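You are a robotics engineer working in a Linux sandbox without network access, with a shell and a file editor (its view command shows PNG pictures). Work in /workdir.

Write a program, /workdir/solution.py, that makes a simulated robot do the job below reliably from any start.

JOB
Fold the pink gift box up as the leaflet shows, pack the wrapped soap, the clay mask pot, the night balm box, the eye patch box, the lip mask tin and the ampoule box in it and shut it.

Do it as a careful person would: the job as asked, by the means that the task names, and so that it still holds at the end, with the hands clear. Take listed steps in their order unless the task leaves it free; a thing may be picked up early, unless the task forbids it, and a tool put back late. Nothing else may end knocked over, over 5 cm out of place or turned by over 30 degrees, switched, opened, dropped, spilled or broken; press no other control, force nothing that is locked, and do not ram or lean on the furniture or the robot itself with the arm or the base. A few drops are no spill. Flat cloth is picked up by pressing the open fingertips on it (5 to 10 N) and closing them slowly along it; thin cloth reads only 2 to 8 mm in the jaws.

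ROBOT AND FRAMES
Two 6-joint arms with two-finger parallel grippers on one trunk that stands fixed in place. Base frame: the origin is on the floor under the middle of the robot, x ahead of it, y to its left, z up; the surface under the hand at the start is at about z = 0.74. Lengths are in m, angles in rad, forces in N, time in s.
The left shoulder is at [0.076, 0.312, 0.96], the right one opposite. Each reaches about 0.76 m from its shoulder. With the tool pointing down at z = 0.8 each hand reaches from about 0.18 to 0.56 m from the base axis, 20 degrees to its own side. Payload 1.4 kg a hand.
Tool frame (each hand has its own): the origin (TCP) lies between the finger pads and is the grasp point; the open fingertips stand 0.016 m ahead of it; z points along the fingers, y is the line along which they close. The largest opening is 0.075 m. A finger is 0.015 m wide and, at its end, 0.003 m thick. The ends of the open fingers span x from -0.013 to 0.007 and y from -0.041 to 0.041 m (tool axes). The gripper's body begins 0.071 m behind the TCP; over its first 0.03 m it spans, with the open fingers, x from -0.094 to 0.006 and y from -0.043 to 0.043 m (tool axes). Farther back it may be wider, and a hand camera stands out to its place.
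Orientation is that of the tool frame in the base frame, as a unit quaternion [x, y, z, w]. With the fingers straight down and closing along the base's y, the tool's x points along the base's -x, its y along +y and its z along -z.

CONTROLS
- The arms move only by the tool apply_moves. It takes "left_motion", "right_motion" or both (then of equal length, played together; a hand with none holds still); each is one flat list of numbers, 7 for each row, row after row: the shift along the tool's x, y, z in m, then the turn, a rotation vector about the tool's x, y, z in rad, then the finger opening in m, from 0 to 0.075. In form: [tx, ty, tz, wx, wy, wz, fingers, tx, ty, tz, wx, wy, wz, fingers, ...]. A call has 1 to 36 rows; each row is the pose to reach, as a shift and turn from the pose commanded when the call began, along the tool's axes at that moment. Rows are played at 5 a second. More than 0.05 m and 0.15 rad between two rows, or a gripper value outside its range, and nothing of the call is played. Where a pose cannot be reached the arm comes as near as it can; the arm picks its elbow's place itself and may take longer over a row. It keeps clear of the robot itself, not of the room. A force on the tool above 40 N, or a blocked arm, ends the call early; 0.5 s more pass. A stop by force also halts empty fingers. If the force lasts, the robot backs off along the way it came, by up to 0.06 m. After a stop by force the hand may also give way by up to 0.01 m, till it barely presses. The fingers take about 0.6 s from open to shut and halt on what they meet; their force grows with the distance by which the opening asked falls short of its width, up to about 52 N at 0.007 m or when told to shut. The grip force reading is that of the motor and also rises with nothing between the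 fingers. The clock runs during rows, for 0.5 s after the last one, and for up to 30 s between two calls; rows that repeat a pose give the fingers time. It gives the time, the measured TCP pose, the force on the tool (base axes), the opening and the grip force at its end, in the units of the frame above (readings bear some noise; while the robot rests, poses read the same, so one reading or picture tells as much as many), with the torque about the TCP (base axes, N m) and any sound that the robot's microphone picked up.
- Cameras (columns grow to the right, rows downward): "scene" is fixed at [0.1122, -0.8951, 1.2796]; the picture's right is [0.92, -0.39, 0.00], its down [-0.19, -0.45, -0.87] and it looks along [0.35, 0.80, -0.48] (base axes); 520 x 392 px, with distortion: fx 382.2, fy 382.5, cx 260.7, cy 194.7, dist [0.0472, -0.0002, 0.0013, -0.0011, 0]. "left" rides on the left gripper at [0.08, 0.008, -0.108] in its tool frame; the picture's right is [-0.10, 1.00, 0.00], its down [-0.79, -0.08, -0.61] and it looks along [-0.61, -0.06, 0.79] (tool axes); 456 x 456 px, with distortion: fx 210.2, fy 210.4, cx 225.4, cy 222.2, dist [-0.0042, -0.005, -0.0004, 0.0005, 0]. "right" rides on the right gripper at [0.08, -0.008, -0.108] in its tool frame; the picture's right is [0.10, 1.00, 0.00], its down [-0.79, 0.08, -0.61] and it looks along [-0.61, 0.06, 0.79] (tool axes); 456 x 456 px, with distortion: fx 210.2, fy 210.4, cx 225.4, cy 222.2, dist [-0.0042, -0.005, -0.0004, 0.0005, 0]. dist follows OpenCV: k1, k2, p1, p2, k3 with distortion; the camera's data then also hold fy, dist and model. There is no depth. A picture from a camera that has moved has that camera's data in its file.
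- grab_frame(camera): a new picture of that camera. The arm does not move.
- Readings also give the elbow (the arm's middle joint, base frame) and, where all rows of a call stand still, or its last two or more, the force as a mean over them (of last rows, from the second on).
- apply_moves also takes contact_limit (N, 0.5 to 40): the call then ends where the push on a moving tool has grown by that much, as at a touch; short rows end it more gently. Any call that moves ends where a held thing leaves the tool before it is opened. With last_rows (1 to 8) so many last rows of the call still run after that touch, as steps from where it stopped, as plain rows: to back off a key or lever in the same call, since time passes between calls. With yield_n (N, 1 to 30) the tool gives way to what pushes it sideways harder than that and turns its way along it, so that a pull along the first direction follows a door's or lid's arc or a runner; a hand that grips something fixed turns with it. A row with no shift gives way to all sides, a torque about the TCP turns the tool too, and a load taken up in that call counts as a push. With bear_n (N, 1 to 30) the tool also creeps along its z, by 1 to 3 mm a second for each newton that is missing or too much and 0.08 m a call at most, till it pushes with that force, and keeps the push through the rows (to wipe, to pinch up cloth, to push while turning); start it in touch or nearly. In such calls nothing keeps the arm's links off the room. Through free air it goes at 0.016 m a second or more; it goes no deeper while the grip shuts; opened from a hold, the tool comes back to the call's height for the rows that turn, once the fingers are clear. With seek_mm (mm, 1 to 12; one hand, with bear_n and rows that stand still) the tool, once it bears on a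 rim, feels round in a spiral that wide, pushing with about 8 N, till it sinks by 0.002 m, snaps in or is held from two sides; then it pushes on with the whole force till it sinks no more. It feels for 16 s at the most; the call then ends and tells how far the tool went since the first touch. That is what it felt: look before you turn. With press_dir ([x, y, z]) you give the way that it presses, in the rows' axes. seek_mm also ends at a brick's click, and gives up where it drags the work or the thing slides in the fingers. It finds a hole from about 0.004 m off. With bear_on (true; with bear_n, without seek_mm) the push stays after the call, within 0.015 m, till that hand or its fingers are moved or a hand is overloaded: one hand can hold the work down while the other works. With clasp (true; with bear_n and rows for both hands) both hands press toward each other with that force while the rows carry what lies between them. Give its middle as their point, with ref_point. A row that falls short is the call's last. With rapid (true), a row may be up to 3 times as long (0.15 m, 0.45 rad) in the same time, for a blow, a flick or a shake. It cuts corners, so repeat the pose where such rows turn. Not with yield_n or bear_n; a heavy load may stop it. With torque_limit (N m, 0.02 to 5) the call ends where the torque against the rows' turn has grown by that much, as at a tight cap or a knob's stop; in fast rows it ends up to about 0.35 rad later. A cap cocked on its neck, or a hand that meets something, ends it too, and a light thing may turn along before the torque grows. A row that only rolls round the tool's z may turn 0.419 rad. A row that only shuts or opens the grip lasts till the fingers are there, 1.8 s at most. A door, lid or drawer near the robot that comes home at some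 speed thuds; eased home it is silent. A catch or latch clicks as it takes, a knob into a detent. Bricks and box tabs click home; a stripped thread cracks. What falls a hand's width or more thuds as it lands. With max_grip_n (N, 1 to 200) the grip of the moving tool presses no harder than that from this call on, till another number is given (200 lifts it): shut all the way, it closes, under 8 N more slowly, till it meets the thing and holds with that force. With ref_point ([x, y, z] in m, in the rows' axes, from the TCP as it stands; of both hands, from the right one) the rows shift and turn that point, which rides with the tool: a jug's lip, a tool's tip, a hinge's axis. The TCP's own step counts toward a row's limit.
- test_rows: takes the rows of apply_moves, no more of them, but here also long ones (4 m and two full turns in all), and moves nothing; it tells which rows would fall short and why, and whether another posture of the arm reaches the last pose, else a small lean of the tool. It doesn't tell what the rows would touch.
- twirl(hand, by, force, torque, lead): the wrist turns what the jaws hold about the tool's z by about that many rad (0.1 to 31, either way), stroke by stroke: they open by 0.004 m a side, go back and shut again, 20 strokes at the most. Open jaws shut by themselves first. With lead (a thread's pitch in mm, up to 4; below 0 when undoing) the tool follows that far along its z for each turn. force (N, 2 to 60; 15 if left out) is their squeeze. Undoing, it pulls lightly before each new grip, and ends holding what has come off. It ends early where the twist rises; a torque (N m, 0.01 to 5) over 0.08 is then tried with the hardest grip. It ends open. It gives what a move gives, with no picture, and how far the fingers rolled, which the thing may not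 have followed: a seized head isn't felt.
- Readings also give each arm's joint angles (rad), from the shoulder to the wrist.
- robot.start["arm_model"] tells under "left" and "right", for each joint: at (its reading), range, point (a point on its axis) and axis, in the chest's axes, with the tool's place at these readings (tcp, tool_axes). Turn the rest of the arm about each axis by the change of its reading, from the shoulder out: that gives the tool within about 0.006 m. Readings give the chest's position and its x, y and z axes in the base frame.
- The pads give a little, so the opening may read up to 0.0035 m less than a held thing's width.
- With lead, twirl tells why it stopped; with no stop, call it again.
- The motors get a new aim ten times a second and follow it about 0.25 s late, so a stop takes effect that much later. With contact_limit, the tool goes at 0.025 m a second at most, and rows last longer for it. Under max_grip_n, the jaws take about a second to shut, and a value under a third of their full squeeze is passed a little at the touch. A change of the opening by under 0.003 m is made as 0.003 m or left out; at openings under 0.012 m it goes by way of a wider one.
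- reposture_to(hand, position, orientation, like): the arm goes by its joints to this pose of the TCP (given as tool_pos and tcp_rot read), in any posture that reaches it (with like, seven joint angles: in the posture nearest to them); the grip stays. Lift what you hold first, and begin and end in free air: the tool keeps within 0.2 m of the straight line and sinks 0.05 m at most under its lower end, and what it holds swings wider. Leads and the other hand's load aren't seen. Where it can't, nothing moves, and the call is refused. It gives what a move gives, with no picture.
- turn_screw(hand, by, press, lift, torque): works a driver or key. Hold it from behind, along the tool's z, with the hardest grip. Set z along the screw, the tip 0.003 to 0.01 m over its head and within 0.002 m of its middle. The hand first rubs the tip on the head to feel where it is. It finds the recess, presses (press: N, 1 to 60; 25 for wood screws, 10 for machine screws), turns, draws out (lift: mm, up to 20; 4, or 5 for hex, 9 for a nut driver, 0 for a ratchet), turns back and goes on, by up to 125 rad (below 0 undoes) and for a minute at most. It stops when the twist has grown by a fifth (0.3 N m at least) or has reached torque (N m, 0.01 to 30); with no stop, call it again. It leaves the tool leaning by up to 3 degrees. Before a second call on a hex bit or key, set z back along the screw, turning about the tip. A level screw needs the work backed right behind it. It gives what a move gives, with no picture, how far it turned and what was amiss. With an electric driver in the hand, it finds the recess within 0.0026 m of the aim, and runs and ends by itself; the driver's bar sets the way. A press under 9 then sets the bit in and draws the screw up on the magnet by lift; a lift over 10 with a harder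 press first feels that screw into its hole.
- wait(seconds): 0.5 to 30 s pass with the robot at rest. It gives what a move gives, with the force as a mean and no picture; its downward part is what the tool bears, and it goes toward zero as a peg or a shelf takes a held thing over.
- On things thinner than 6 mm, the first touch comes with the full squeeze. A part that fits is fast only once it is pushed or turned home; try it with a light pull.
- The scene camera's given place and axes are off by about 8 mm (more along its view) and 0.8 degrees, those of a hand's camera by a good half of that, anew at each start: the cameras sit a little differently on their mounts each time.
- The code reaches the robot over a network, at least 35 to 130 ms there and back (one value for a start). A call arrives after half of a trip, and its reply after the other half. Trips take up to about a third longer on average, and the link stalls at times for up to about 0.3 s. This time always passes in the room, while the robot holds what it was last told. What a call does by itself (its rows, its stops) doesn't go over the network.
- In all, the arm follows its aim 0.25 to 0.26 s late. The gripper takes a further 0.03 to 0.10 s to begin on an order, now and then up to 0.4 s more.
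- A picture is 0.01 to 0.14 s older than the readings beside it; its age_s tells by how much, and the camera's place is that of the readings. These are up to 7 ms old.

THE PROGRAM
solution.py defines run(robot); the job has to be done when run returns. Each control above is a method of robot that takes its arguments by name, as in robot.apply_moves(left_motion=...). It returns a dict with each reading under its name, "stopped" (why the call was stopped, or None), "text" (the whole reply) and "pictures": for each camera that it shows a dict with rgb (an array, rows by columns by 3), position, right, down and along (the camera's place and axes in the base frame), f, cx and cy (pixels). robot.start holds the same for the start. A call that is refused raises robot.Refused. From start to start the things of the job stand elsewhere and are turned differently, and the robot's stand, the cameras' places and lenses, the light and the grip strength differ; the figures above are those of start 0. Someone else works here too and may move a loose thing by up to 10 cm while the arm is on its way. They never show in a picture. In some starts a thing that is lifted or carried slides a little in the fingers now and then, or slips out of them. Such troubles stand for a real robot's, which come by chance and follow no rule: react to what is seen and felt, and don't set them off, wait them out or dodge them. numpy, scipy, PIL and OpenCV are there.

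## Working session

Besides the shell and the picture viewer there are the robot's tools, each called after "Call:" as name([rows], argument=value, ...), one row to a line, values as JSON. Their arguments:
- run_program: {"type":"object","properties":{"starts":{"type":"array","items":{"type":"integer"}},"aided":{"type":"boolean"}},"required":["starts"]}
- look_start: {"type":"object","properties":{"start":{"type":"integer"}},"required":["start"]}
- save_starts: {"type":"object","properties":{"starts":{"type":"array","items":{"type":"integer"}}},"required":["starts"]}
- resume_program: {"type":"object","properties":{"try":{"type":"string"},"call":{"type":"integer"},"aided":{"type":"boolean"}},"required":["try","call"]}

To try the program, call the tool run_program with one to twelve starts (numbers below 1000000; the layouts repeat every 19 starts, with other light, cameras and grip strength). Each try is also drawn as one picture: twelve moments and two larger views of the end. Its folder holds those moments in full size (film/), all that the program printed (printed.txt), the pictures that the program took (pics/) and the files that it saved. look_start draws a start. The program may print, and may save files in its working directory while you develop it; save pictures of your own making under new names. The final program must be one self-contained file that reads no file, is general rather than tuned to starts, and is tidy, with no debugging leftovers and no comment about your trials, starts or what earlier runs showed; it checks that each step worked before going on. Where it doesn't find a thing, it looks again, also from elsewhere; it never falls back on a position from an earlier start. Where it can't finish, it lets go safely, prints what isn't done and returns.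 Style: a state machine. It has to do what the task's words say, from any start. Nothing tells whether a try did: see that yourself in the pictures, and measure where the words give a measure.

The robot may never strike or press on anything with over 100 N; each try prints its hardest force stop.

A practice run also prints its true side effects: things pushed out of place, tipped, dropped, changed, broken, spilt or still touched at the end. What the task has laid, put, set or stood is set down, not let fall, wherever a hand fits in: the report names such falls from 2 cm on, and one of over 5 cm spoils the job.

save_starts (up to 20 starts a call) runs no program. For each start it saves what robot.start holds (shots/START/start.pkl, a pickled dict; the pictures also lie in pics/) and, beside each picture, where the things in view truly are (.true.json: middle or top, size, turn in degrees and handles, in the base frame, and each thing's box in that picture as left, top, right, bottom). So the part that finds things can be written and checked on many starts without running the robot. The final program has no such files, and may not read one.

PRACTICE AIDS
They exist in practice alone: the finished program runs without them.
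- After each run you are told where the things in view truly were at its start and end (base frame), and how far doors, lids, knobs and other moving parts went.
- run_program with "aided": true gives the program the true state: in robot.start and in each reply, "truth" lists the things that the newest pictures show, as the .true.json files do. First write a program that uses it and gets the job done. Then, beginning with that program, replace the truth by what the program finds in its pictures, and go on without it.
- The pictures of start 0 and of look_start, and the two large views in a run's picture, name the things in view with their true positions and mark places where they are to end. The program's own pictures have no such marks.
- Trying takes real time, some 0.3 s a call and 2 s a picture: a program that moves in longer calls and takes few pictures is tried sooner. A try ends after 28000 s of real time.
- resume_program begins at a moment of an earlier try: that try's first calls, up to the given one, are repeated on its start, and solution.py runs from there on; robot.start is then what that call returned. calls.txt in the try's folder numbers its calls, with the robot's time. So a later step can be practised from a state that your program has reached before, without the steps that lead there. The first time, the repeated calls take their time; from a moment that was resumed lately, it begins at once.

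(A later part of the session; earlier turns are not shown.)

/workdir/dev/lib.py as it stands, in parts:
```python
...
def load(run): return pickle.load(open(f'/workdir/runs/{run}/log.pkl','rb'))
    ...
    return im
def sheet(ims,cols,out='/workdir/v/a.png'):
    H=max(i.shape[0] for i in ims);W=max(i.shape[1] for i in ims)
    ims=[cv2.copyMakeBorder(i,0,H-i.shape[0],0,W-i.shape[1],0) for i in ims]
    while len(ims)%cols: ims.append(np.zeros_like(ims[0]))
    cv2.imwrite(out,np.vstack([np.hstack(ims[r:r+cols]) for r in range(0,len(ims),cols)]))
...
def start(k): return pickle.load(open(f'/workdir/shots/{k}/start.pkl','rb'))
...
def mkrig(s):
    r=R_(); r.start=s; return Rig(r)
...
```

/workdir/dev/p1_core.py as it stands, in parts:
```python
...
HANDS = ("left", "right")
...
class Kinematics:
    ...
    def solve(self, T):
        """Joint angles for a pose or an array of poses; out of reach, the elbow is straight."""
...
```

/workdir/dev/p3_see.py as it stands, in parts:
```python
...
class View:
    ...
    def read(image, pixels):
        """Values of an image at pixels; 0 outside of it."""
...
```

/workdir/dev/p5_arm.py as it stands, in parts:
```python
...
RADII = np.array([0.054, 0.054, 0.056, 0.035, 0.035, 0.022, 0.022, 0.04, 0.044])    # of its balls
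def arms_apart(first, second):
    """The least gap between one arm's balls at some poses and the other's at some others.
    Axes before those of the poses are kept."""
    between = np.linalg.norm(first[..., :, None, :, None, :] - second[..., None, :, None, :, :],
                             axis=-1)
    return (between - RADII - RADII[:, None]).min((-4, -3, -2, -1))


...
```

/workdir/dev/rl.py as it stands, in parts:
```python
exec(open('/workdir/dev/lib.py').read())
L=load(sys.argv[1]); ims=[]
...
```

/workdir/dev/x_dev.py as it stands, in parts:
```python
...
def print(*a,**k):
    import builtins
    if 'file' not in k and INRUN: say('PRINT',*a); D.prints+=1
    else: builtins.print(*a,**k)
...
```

```bash
cd /workdir; cat > /tmp/fit.py <<'E'
exec(open('/workdir/dev/lib.py').read())
import re
from scipy.optimize import minimize
out,aim=pickle.load(open('/workdir/runs/071_start0/probe.pkl','rb'))
rig=mkrig(start(0)); K={h:a.kin for h,a in rig.arms.items()}
def first(t):
    m=re.findall(r'\(row (\d+): ([a-z\' ]+)',t)
    return min(((int(a)-1,b) for a,b in m),default=(99,''))
body=[];arms=[]
for o in out:
    k,why=first(o[3])
    if o[0]=='body':
        for i in range(9,14):
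            if i<k: body.append((o[1],o[2][i],0))
            elif i==k and 'body' in why: body.append((o[1],o[2][i],1))
    else:
        for i in range(9,14):
            if i<k: arms.append((o[1][i],o[2][i],0))
            elif i==k and 'other' in why: arms.append((o[1][i],o[2][i],1))
def feats(kin,T):
    T=np.array(T); h,s,e,w=np.moveaxis(((kin.solve(T)-kin.SQUARE)*kin.sense)[...,:4],-1,0)
    return kin,T,h,s,e,w
def balls(f,P):
    kin,T,h,s,e,w=f; upper,fore,last=kin.links
    up=upper*np.exp(1j*s); link=fore*np.exp(1j*(s+e)); down=np.exp(1j*(s+e+w))
    flat=np.stack([P[0]*up,P[1]*up,up,up+P[2]*link,up+P[3]*link,up+P[4]*link,up+link+(last+P[5]+1j*P[6])*down,up+link+(last+P[7]+1j*P[8])*down],-1)+kin.shoulder
    arm=kin.base+np.stack([flat.imag*np.cos(h)[:,None],flat.imag*np.sin(h)[:,None],flat.real],-1)
    H=np.array([[P[9],P[10],P[11],1],[P[9],-P[10],P[11],1],[P[12],P[13],P[14],1],[P[12],-P[13],P[14],1],[P[15],0,P[16],1]])
    return np.concatenate([arm,H@T[:,:3,:].swapaxes(-1,-2)],1)
P0=np.array([0.33,0.66,0.33,0.66,1.0,0,0,-0.009,0.077,-0.005,0.03,-0.015,-0.044,0.02,-0.1,0.075,-0.105])
R0=np.array([0.054,0.054,0.054,0.054,0.054,0.056,0.035,0.035,0.022,0.035,0.044])
def rad(R): return np.r_[R[:8],R[8],R[8],R[9],R[9],R[10]]
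fl,fr=feats(K['left'],[a[0] for a in arms]),feats(K['right'],[a[1] for a in arms]); ya=np.array([a[2] for a in arms])
fb={h:(feats(K[h],[b[1] for b in body if b[0]==h]),np.array([b[2] for b in body if b[0]==h])) for h in HANDS}
def gaps(x):
    P,R,S=x[:17],rad(x[17:28]),x[28:]
    A,B=balls(fl,P),balls(fr,P)
    ga=(np.linalg.norm(A[:,:,None]-B[:,None],axis=-1)-R[:,None]-R).min((1,2))
    gb=[]
    for h in HANDS:
        b=balls(fb[h][0],P)[:,5:]; d=np.stack([b[...,0]-S[0],b[...,2]-S[1]],-1)
        gb.append((np.linalg.norm(np.maximum(d,0),axis=-1)+np.minimum(d.max(-1),0)-R[5:]).min(1))
    return ga,np.concatenate(gb)
yb=np.concatenate([fb[h][1] for h in HANDS])
x0=np.r_[P0,R0,0.155,0.8]; sc=np.r_[[0.1]*5,[0.02]*12,[0.015]*11,0.02,0.04]
def loss(z,t):
    ga,gb=gaps(x0+z*sc); g=np.r_[ga,gb]; y=np.r_[ya,yb]
    return np.logaddexp(0,np.where(y,g,-g)/t).sum()+0.5*z@z
z=np.zeros(len(x0))
for t in (0.006,0.003):
    z=minimize(loss,z,args=(t,),method='L-BFGS-B',options=dict(maxiter=70)).x
x=x0+z*sc; print(x[:17],x[17:28],x[28:]); ga,gb=gaps(x)
for g,y in ((ga,ya),(gb,yb)):
    print(len(y),y.sum(),'hit gaps top',np.sort(g[y==1])[-12:]*1000,'free low',np.sort(g[y==0])[:12]*1000)
A,B=K['left'].balls([a[0] for a in arms]),K['right'].balls([a[1] for a in arms])
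g=np.array([arms_apart(a[None],b[None]) for a,b in zip(A,B)]); print('old',np.sort(g[ya==1])[-12:]*1000,np.sort(g[ya==0])[:12]*1000)
pickle.dump(x,open('/tmp/balls.pkl','wb'))
for o in out:
    if 'joint' in o[3]: print(o[3][:200]); break
E
time python3 /tmp/fit.py
```

```text
[ 0.33   0.666  0.416  0.603  1.103  0.001 -0.012  0.001  0.07   0.004  0.052 -0.039 -0.082  0.05  -0.066  0.083 -0.132] [0.054 0.038 0.052 0.022 0.019 0.044 0.026 0.037 0.009 0.011 0.012] [0.162 0.869]
3234 257 hit gaps top [14.86  14.977 15.711 15.732 15.94  15.957 16.616 17.069 17.407 21.325 22.657 23.901] free low [-54.515 -44.426 -41.222 -39.092 -37.469 -35.451 -30.108 -29.183 -26.512 -25.206 -22.652 -20.348]
2136 160 hit gaps top [ 6.502  8.072  8.715  8.796  8.859 10.014 11.234 12.133 14.06  21.268 23.139 26.644] free low [-47.831 -38.104 -36.975 -29.505 -27.543 -25.985 -18.271 -15.965 -15.338 -15.298 -13.798 -11.892]
old [18.573 23.038 23.962 24.383 27.684 28.754 32.22  32.397 34.267 46.071 49.63  50.04 ] [-99.851 -65.511 -59.944 -55.159 -54.38  -54.034 -53.55  -52.905 -52.528 -45.108 -40.369 -39.195]
left hand would fall short: row 9, 10 (row 9: joint 4 at its end (1 is at the shoulder); short by 0.019 m and 0.052 rad; another posture of the arm reaches the last pose)
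real	2m22.257s
user	2m13.398s
sys	0m19.460s
```

```bash
cd /workdir; sed -n '1,/^def feats/p' /tmp/fit.py | head -n -1 > /tmp/fit2.py; cat >> /tmp/fit2.py <<'E'
T=np.array([b[1] for b in body]); y=np.array([b[2] for b in body])
B=np.array([[0.08,0,-0.108],[-0.044,0.05,-0.085],[-0.044,-0.05,-0.085],[-0.04,0,-0.17],[-0.09,0,-0.085],[0,0.04,0],[0,-0.04,0]])
P=np.einsum('nij,kj->nki',T[:,:3,:3],B)+T[:,None,:3,3]
W=np.array([K[b[0]].balls([b[1]])[0] for b in body])[:,2:5]; P=np.concatenate([P,W],1)
im=np.full((400*2,300*5,3),255,np.uint8)
X=np.where(P[...,2]<0.95,P[...,0],1)-np.array([0.03,0,0,0.02,0,0,0,0.03,0.02,0.02])
k=X.argmin(1)
for j in range(10):
    ox,oy=300*(j%5),400*(j//5)
    for x in (0.15,0.2,0.25): cv2.line(im,(ox+int((x-0.1)*1500),oy),(ox+int((x-0.1)*1500),oy+400),(200,200,200))
    for z in (0.75,0.8,0.85,0.9): cv2.line(im,(ox,oy+int((0.97-z)*1500)),(ox+290,oy+int((0.97-z)*1500)),(200,200,200))
    for i in np.argsort(y):
        if (k[i]==j or not y[i]) and P[i,j,0]<0.29 and 0.71<P[i,j,2]<0.97: cv2.circle(im,(ox+int((P[i,j,0]-0.1)*1500),oy+int((0.97-P[i,j,2])*1500)),2,(0,0,255) if y[i] else (0,160,0),-1)
    cv2.putText(im,str(j),(ox+5,oy+20),0,0.6,(0,0,0))
cv2.imwrite('/workdir/v/a.png',im)
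ya=np.array([a[2] for a in arms])
def ext(kin,T):
    b=kin.balls(T); h,s=np.moveaxis(((kin.solve(T)-kin.SQUARE)*kin.sense)[...,:2],-1,0); up=kin.links[0]*np.exp(1j*s)
    flat=np.stack([0.3*up,0.65*up,up],-1)+kin.shoulder
    return np.concatenate([kin.base+np.stack([flat.imag*np.cos(h)[:,None],flat.imag*np.sin(h)[:,None],flat.real],-1),b],1)
A,Bb=ext(K['left'],np.array([a[0] for a in arms])),ext(K['right'],np.array([a[1] for a in arms]))
R=np.r_[0.05,0.05,0.054,RADII]; G=np.linalg.norm(A[:,:,None]-Bb[:,None],axis=-1)-R[:,None]-R; g=G.min((1,2))
o=np.argsort(-np.where(ya==1,g,-1))[:14]; print([(round(g[i]*1000),tuple(int(v) for v in np.unravel_index(G[i].argmin(),G[i].shape))) for i in o])
for lo in np.arange(-0.04,0.05,0.01): m=(g>lo)&(g<=lo+0.01); print(f'{lo:.2f}',m.sum(),ya[m].sum())
E
python3 /tmp/fit2.py
```

```text
[(50, (7, 10)), (50, (7, 8)), (34, (7, 10)), (32, (10, 7)), (29, (7, 10)), (28, (7, 10)), (24, (7, 10)), (24, (5, 10)), (23, (10, 5)), (19, (7, 8)), (18, (7, 5)), (18, (5, 10)), (18, (7, 8)), (17, (10, 7))]
-0.04 71 51
-0.03 109 59
-0.02 114 58
-0.01 131 24
0.00 134 15
0.01 149 9
0.02 177 5
0.03 172 2
0.04 172 1
```

View /workdir/v/a.png

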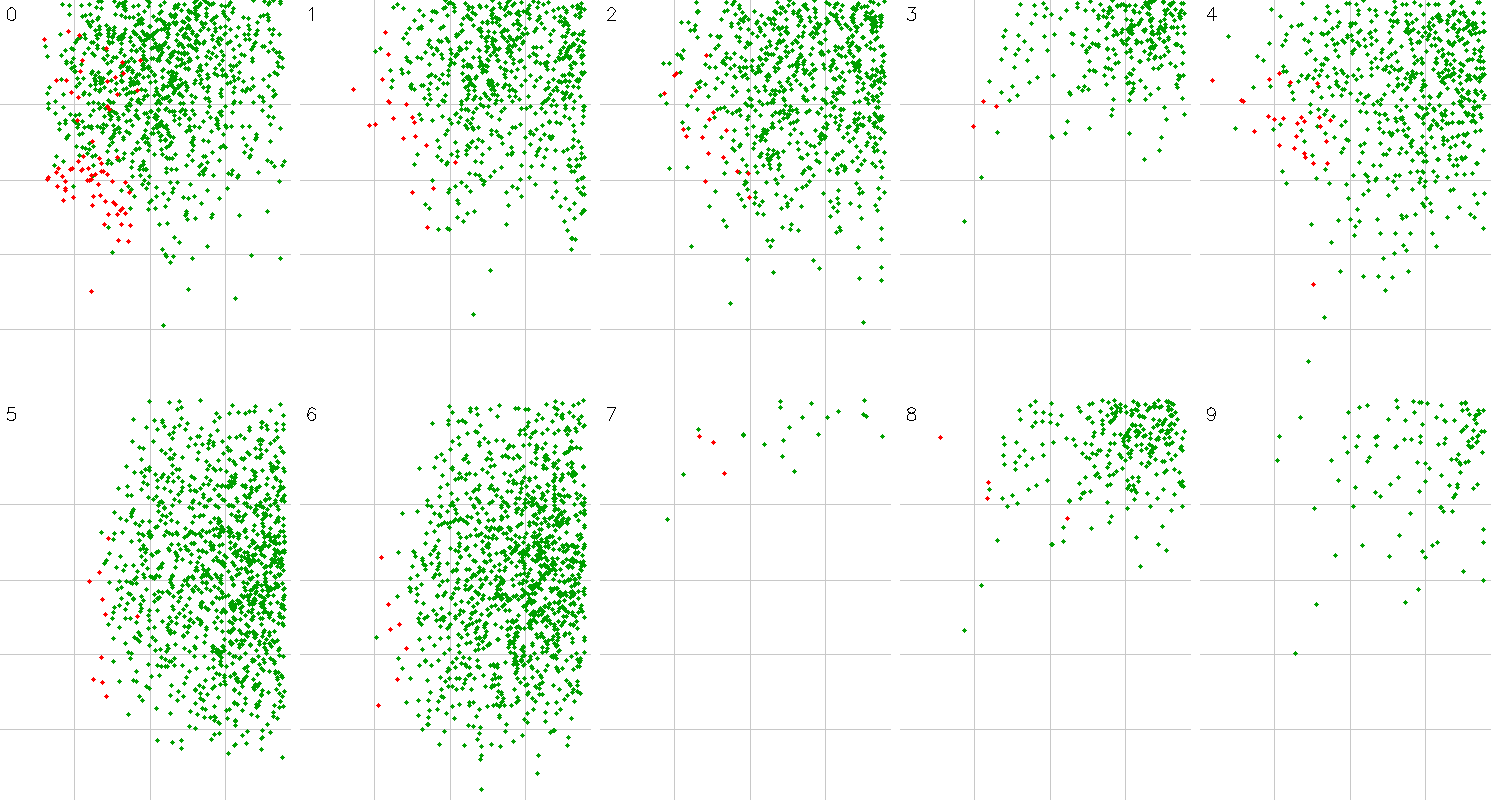

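```bash
cd /workdir; sed -n '1,/^x0=/p' /tmp/fit.py > /tmp/fit3.py; cat >> /tmp/fit3.py <<'E'
def roc(name,x):
    g=gaps(x)[0]; h=np.sort(g[ya==1]); print(name,[(round(h[-k]*1000),int((g[ya==0]<h[-k]).sum())) for k in (1,3,6,13)])
x=pickle.load(open('/tmp/balls.pkl','rb')); roc('fit',x)
old=np.r_[0.33,0.66,0.3,0.65,1,0,0,-0.009,0.077,-0.005,0.03,-0.015,-0.044,0,-0.1,0.065,-0.1,0.05,0.05,0.054,0.054,0.054,0.056,0.035,0.035,0.022,0.04,0.044,0.16,0.87]
roc('old',old)
for px,py,pz,r in ((-0.05,0.03,-0.09,0.04),(-0.06,0.035,-0.08,0.04),(-0.06,0.035,-0.08,0.035),(-0.065,0.04,-0.075,0.03)):
  for rm in (0.035,0.045):
    x=old.copy(); x[12:15]=px,py,pz; x[26]=r; x[24]=rm; x[15:17]=0.075,-0.12; x[27]=0.035; x[20:23]=0.04,0.04,0.05; roc(str((px,py,pz,r,rm)),x)
E
python3 /tmp/fit3.py
```

```text
fit [(24, 412), (21, 356), (17, 270), (14, 237)]
old [(50, 1019), (34, 747), (28, 641), (18, 468)]
(-0.05, 0.03, -0.09, 0.04, 0.035) [(23, 626), (18, 535), (10, 414), (5, 349)]
(-0.05, 0.03, -0.09, 0.04, 0.045) [(18, 657), (12, 561), (6, 478), (-3, 326)]
(-0.06, 0.035, -0.08, 0.04, 0.035) [(11, 523), (9, 497), (5, 412), (1, 349)]
(-0.06, 0.035, -0.08, 0.04, 0.045) [(6, 536), (1, 445), (-1, 418), (-7, 334)]
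(-0.06, 0.035, -0.08, 0.035, 0.035) [(16, 540), (13, 495), (9, 434), (3, 334)]
(-0.06, 0.035, -0.08, 0.035, 0.045) [(11, 561), (6, 491), (3, 449), (-6, 308)]
(-0.065, 0.04, -0.075, 0.03, 0.035) [(18, 571), (12, 479), (10, 440), (3, 340)]
(-0.065, 0.04, -0.075, 0.03, 0.045) [(10, 557), (5, 488), (2, 424), (-5, 307)]
```

```bash
cd /workdir; ls dev; wc -l dev/p*_*.py dev/x_dev.py; cat dev/p1_core.py dev/p2_box.py
```

```text
an1.py
an2.py
base0.py
cl.py
e_scrape.py
fitk.py
fitk2.py
fl.sh
keep_e065.py
keep_e069.py
keep_hoist.py
keep_shut.py
kin0.py
last.sh
lib.py
lid.sh
looks.sh
mont.py
old_claw.py
old_x_dev.txt
p1_core.py
p2_box.py
p3_see.py
p4_know.py
p5_arm.py
p5_room.py
p6_rig.py
p7_fold.py
p8_wall.py
p9_pack.py
p9z_job.py
rect.py
rl.py
show.py
sum.sh
t1.py
t10.py
t11.py
t12.py
t13.py
t14.py
t15.py
t16.py
t17.py
t18.py
t19.py
t2.py
t20.py
t3.py
t4.py
t5.py
t6.py
t7.py
t8.py
t9.py
tilt.py
top.py
tr.sh
x.sh
x_bot.py
x_dev.py
y.sh
   167 dev/p1_core.py
   143 dev/p2_box.py
   260 dev/p3_see.py
   170 dev/p4_know.py
   252 dev/p5_arm.py
    76 dev/p5_room.py
   337 dev/p6_rig.py
   304 dev/p7_fold.py
   391 dev/p8_wall.py
   105 dev/p9_pack.py
   109 dev/p9z_job.py
   117 dev/x_dev.py
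  2431 total
import contextlib
import itertools
import math

import cv2
import numpy as np
from scipy.linalg import block_diag
from scipy.spatial.transform import Rotation

HANDS = ("left", "right")
UP = np.array([0.0, 0.0, 1.0])
OPEN = 0.075
TIP = np.array([0.0, 0.0, 0.016])       # end of the shut fingers, tool frame


# ---------------------------------------------------------------- geometry

def unit(v):
    v = np.asarray(v, float)
    return v / np.linalg.norm(v)


def turn(axis, angle):
    """Rotation matrix about a unit axis."""
    x, y, z = axis
    c, s = math.cos(angle), math.sin(angle)
    k = 1 - c
    return np.array([[c + x * x * k, x * y * k - z * s, x * z * k + y * s],
                     [y * x * k + z * s, c + y * y * k, y * z * k - x * s],
                     [z * x * k - y * s, z * y * k + x * s, c + z * z * k]])


def rot_exp(w):
    angle = math.sqrt(w[0] ** 2 + w[1] ** 2 + w[2] ** 2)
    return np.eye(3) if angle < 1e-12 else turn(np.asarray(w) / angle, angle)


def rot_log(R):
    w = 0.5 * np.array([R[2, 1] - R[1, 2], R[0, 2] - R[2, 0], R[1, 0] - R[0, 1]])
    s, c = math.sqrt(w @ w), 0.5 * (R[0, 0] + R[1, 1] + R[2, 2] - 1)
    if c < -0.99:
        return Rotation.from_matrix(R).as_rotvec()
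    return w if s < 1e-9 else w * (math.atan2(s, c) / s)


def pose(R=None, p=(0.0, 0.0, 0.0)):
    T = np.eye(4)
    if R is not None:
        T[:3, :3] = R
    T[:3, 3] = p
    return T


def inverse(T):
    return pose(T[:3, :3].T, -T[:3, :3].T @ T[:3, 3])


def carry(T, points):
    return np.asarray(points, float) @ T[:3, :3].T + T[:3, 3]


def shifted(T, way):
    return pose(T[:3, :3], T[:3, 3] + way)


def twisted(T, twist, pivot):
    """A pose shifted by twist[:3] and turned by twist[3:] about a pivot."""
    R = rot_exp(twist[3:])
    return pose(R, pivot - R @ pivot + twist[:3]) @ T


def blend(A, B, t):
    R = A[:3, :3] @ rot_exp(t * rot_log(A[:3, :3].T @ B[:3, :3]))
    return pose(R, A[:3, 3] + t * (B[:3, 3] - A[:3, 3]))


def apart(A, B):
    """Distance and angle between two poses."""
    return (float(np.linalg.norm(A[:3, 3] - B[:3, 3])),
            float(np.linalg.norm(rot_log(A[:3, :3].T @ B[:3, :3]))))


def axes(z, x):
    """Tool axes with the fingers along z and the camera side towards x."""
    z = unit(z)
    x = unit(np.asarray(x, float) - z * (z @ x))
    return np.column_stack([x, np.cross(z, x), z])


def tool_at(point, R, contact=TIP):
    """Tool pose that puts a point of the tool at a place."""
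    return pose(R, np.asarray(point, float) - R @ contact)


class Kinematics:
    """Forward and inverse kinematics of one arm, from the robot's own arm model."""
    JOINTS = [0, 1, 3, 4, 5, 6]
    SQUARE = np.radians([0, 0, 90, 90, 90, 0])      # upper arm up, forearm ahead, fingers down

    def __init__(self, start, hand):
        model = start["arm_model"][hand]
        chest = np.array(start["chest position"])
        self.q0 = np.array(model["at"])[self.JOINTS]
        self.range = np.array(model["range"])[self.JOINTS]
        self.point = np.array(model["point"])[self.JOINTS] + chest
        self.axis = np.array([unit(model["axis"][j]) for j in self.JOINTS])
        R = Rotation.from_matrix(np.array(model["tool_axes"]).T).as_matrix()
        self.home = pose(R, np.array(model["tcp"]) + chest)
        tool, axis, point = self.chain(self.SQUARE)
        self.sense = np.sign(axis.sum(1)) * [1, 1, 1, 1, -1, -1]    # the arms mirror each other
        wrist = np.r_[point[5, :2], point[4, 2]]
        self.base, self.wrist = point[0] * [1, 1, 0], carry(inverse(tool), wrist)
        flat = (np.vstack([point[1:4], wrist]) - self.base) @ [1j, 0, 1]
        self.shoulder, self.links = flat[0], np.diff(flat)     # as z + ix in the arm's plane

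    def chain(self, q):
        """Tool pose, and the axis and a point of each joint."""
        R, t = np.eye(3), np.zeros(3)
        axis, point = np.empty((6, 3)), np.empty((6, 3))
        for j in range(6):
            axis[j], point[j] = R @ self.axis[j], R @ self.point[j] + t
            R = R @ turn(self.axis[j], q[j] - self.q0[j])
            t = point[j] - R @ self.point[j]
        return pose(R, t) @ self.home, axis, point

    def forward(self, q):
        return self.chain(q)[0]

    def jacobian(self, q):
        T, axis, point = self.chain(q)
        return np.vstack([np.cross(axis, T[:3, 3] - point).T, axis.T])

    def solve(self, T):
        """Joint angles for a pose or an array of poses; out of reach, the elbow is straight."""
        T = np.asarray(T)
        wrist = T[..., :3, :3] @ self.wrist + T[..., :3, 3] - self.base
        heading = np.arctan2(wrist[..., 1], wrist[..., 0])
        c, s = np.cos(heading)[..., None], np.sin(heading)[..., None]
        flat = T[..., 2, :3] + 1j * (c * T[..., 0, :3] + s * T[..., 1, :3])
        aside = c * T[..., 1, :3] - s * T[..., 0, :3]
        pitch = np.angle(-flat[..., 2])
        upper, fore, last = self.links
        span = (wrist[..., 2] + 1j * np.hypot(wrist[..., 0], wrist[..., 1])
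                - last * np.exp(1j * pitch) - self.shoulder)
        cosine = (abs(span) ** 2 - abs(upper) ** 2 - abs(fore) ** 2) / (2 * abs(upper * fore))
        elbow = np.arccos(np.clip(cosine, -1, 1)) - np.angle(fore / upper)
        shoulder = np.angle(span / (upper + fore * np.exp(1j * elbow)))
        ahead = (flat * np.exp(-1j * pitch)[..., None]).imag
        return self.SQUARE + self.sense * np.stack(
            [heading, shoulder, elbow, pitch - shoulder - elbow, -np.arcsin(aside[..., 2]),
             np.arctan2(ahead[..., 1], -ahead[..., 0])], -1)

    def balls(self, T):
        """Middles of the balls that cover the hand and the forearm, for an array of poses."""
        T = np.asarray(T)
        heading, shoulder, elbow, wrist = np.moveaxis(
            ((self.solve(T) - self.SQUARE) * self.sense)[..., :4], -1, 0)
        upper, fore, last = self.links
        first = self.shoulder + upper * np.exp(1j * shoulder)
        link, down = fore * np.exp(1j * (shoulder + elbow)), np.exp(1j * (shoulder + elbow + wrist))
        flat = np.stack([0.3 * link, 0.65 * link, link, link + last * down,
                         link + (last - 0.009 + 0.077j) * down], -1) + first[..., None]
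        arm = self.base + np.stack([flat.imag * np.cos(heading)[..., None],
                                    flat.imag * np.sin(heading)[..., None], flat.real], -1)
        hand = np.array([[-0.005, 0.03, -0.015, 1], [-0.005, -0.03, -0.015, 1],
                         [-0.044, 0, -0.1, 1], [0.065, 0, -0.1, 1]]) @ T[..., :3, :].swapaxes(-1, -2)
        return np.concatenate([arm, hand], -2)


# ---------------------------------------------------------------- the box

TABLE = 0.74
CARD = 0.0015                           # thickness of the card
MID = 0.00085                           # height of the creases over the table


class Panel:
    """A flat part of the blank. Measures are in mm in the flat blank: u across the
    sides, v towards the front wall, from the middle of the floor."""

    def __init__(self, parent, hinge, out, outline):
        self.parent = parent
        self.hinge = np.array([*hinge, 0.0]) / 1000
        self.out = np.array([*out, 0.0])
        self.axis = np.cross(self.out, UP)
        corners = np.array([[u, v, 0.0] for u, v in outline]) / 1000
        sides = np.roll(corners, -1, 0) - corners
        if np.cross(sides[0], sides[1])[2] < 0:
            corners = corners[::-1]
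            sides = np.roll(corners, -1, 0) - corners
        self.corners = corners
        self.normals = np.array([unit(np.cross(s, UP)) for s in sides])
        self.limits = (self.normals * corners).sum(1)
        self.length = float(((corners - self.hinge) @ self.out).max())
        rim = np.vstack([np.linspace(a, a + side, int(np.linalg.norm(side) / 0.005) + 2)
                         for a, side in zip(corners, sides)])
        self.rim = rim[(rim - self.hinge) @ self.out > 0.003] if parent else rim[:0]


def both_ways(half):
    return half + [(-u, v) for u, v in half[::-1]]


def blank_panels():
    panels = {
        "floor": Panel(None, (0, 0), (1, 0), both_ways([(96, -74.5), (96, 74.5)])),
        "front": Panel("floor", (0, 74.5), (0, 1), both_ways([(95.5, 74.5), (95.5, 126.5)])),
        "top": Panel("front", (0, 126.5), (0, 1), both_ways([(95.5, 126.5), (95.5, 131.3)])),
        "inner": Panel("top", (0, 131.3), (0, 1), both_ways([(93, 131.3), (93, 182.7)])),
        "back": Panel("floor", (0, -74.5), (0, -1), both_ways([(95.5, -126.5), (95.5, -74.5)])),
        "lid": Panel("back", (0, -126.5), (0, -1), both_ways([(92.5, -268.5), (92.5, -126.5)])),
        "flap": Panel("lid", (0, -268.5), (0, -1), both_ways([(76.5, -313.5), (87.6, -268.5)])),
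    }
    for name, s in (("near", -1), ("far", 1)):
        def mirror(outline):
            return [(s * u, v) for u, v in outline]
        panels[name] = Panel("floor", (s * 96, 0), (s, 0), mirror(
            [(96, -72.2), (148, -72.2), (148, 72.2), (96, 72.2)]))
        panels[name + " front ear"] = Panel(name, (s * 122, 72.2), (0, 1), mirror(
            [(97.6, 72.2), (146.8, 72.2), (146.8, 113), (135.7, 131.5), (97.6, 131.5)]))
        panels[name + " back ear"] = Panel(name, (s * 122, -72.2), (0, -1), mirror(
            [(97.6, -72.2), (146.8, -72.2), (146.8, -110.5), (135.7, -128.8), (97.6, -128.8)]))
        panels[name + " wing"] = Panel("lid", (s * 92.5, -197), (s, 0), mirror(
            [(92.5, -129), (136.2, -179), (136.2, -245.5), (92.5, -263.5)]))
    return panels


PANELS = blank_panels()
CREASES = [name for name in PANELS if name != "floor"]


def lineage(name):
    return [name] + lineage(PANELS[name].parent) if name else []


CARRIES = {crease: np.array([crease in lineage(name) for name in PANELS]) for crease in CREASES}


class Box:
    """Where the box stands and how far each crease is folded (rad)."""

    def __init__(self, x, y, yaw, folds=None):
        self.x, self.y, self.yaw = x, y, yaw
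        self.folds = dict.fromkeys(CREASES, 0.0) | (folds or {})

    def moved(self, x, y, yaw):
        return Box(x, y, yaw, self.folds)

    def turned(self, angle, point):
        """Turned about a point of its own."""
        way = turn(UP, self.yaw) @ (point - turn(UP, angle) @ point)
        return self.moved(self.x + way[0], self.y + way[1], self.yaw + angle)

    def folded(self, folds):
        return Box(self.x, self.y, self.yaw, self.folds | folds)

    def frame(self):
        return pose(turn(UP, self.yaw), [self.x, self.y, TABLE])

    def frames(self):
        """For each panel, the motion from the flat blank to where it is now."""
        frames = {"floor": self.frame() @ pose(p=UP * MID)}
        for name in CREASES:
            panel = PANELS[name]
            R = turn(panel.axis, self.folds[name])
            frames[name] = frames[panel.parent] @ pose(R, panel.hinge - R @ panel.hinge)
        return frames

    def corners(self):
        return np.vstack([carry(T, PANELS[name].corners) for name, T in self.frames().items()])

    def rims(self, *without):
        """Points on the edges of the panels that stand off the table."""
        points = np.vstack([carry(T, PANELS[name].rim) for name, T in self.frames().items()
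                            if name not in without])
        return points[points[:, 2] > TABLE + 0.008]


class Crease:
    """A crease of a box: a point of it, and the directions round it."""

    def __init__(self, box, name, along=0.0):
        panel = PANELS[name]
        T = box.frames()[panel.parent]
        self.point, self.length = carry(T, panel.hinge + along * panel.axis), panel.length
        self.out, self.up, self.axis = T[:3, :3] @ panel.out, T[:3, 2], T[:3, :3] @ panel.axis

    def way(self, degrees):
        """Direction of the panel when it is folded that far."""
        return self.out * math.cos(math.radians(degrees)) + self.up * math.sin(math.radians(degrees))

    def at(self, radius, degrees):
        return self.point + radius * self.way(degrees)

    def grip(self, degrees, side, pitch=0.0):
        """Tool axes for taking the panel by its faces, over its edge."""
        return axes(-self.way(degrees), side * self.axis) @ turn([0, 1, 0], math.radians(pitch))


def first_hit(frames, origin, rays):
    """Number of the panel that each ray meets first, or -1."""
    nearest, hit = np.full(len(rays), np.inf), np.full(len(rays), -1)
    for k, (name, T) in enumerate(frames.items()):
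        panel = PANELS[name]
        start, ways = carry(inverse(T), origin), rays @ T[:3, :3]
        depth = -start[2] / np.where(np.abs(ways[:, 2]) < 1e-9, 1e-9, ways[:, 2])
        inside = ((start + depth[:, None] * ways) @ panel.normals.T <= panel.limits).all(1)
        inside &= (depth > 0) & (depth < nearest)
        nearest[inside], hit[inside] = depth[inside], k
    return hit
```

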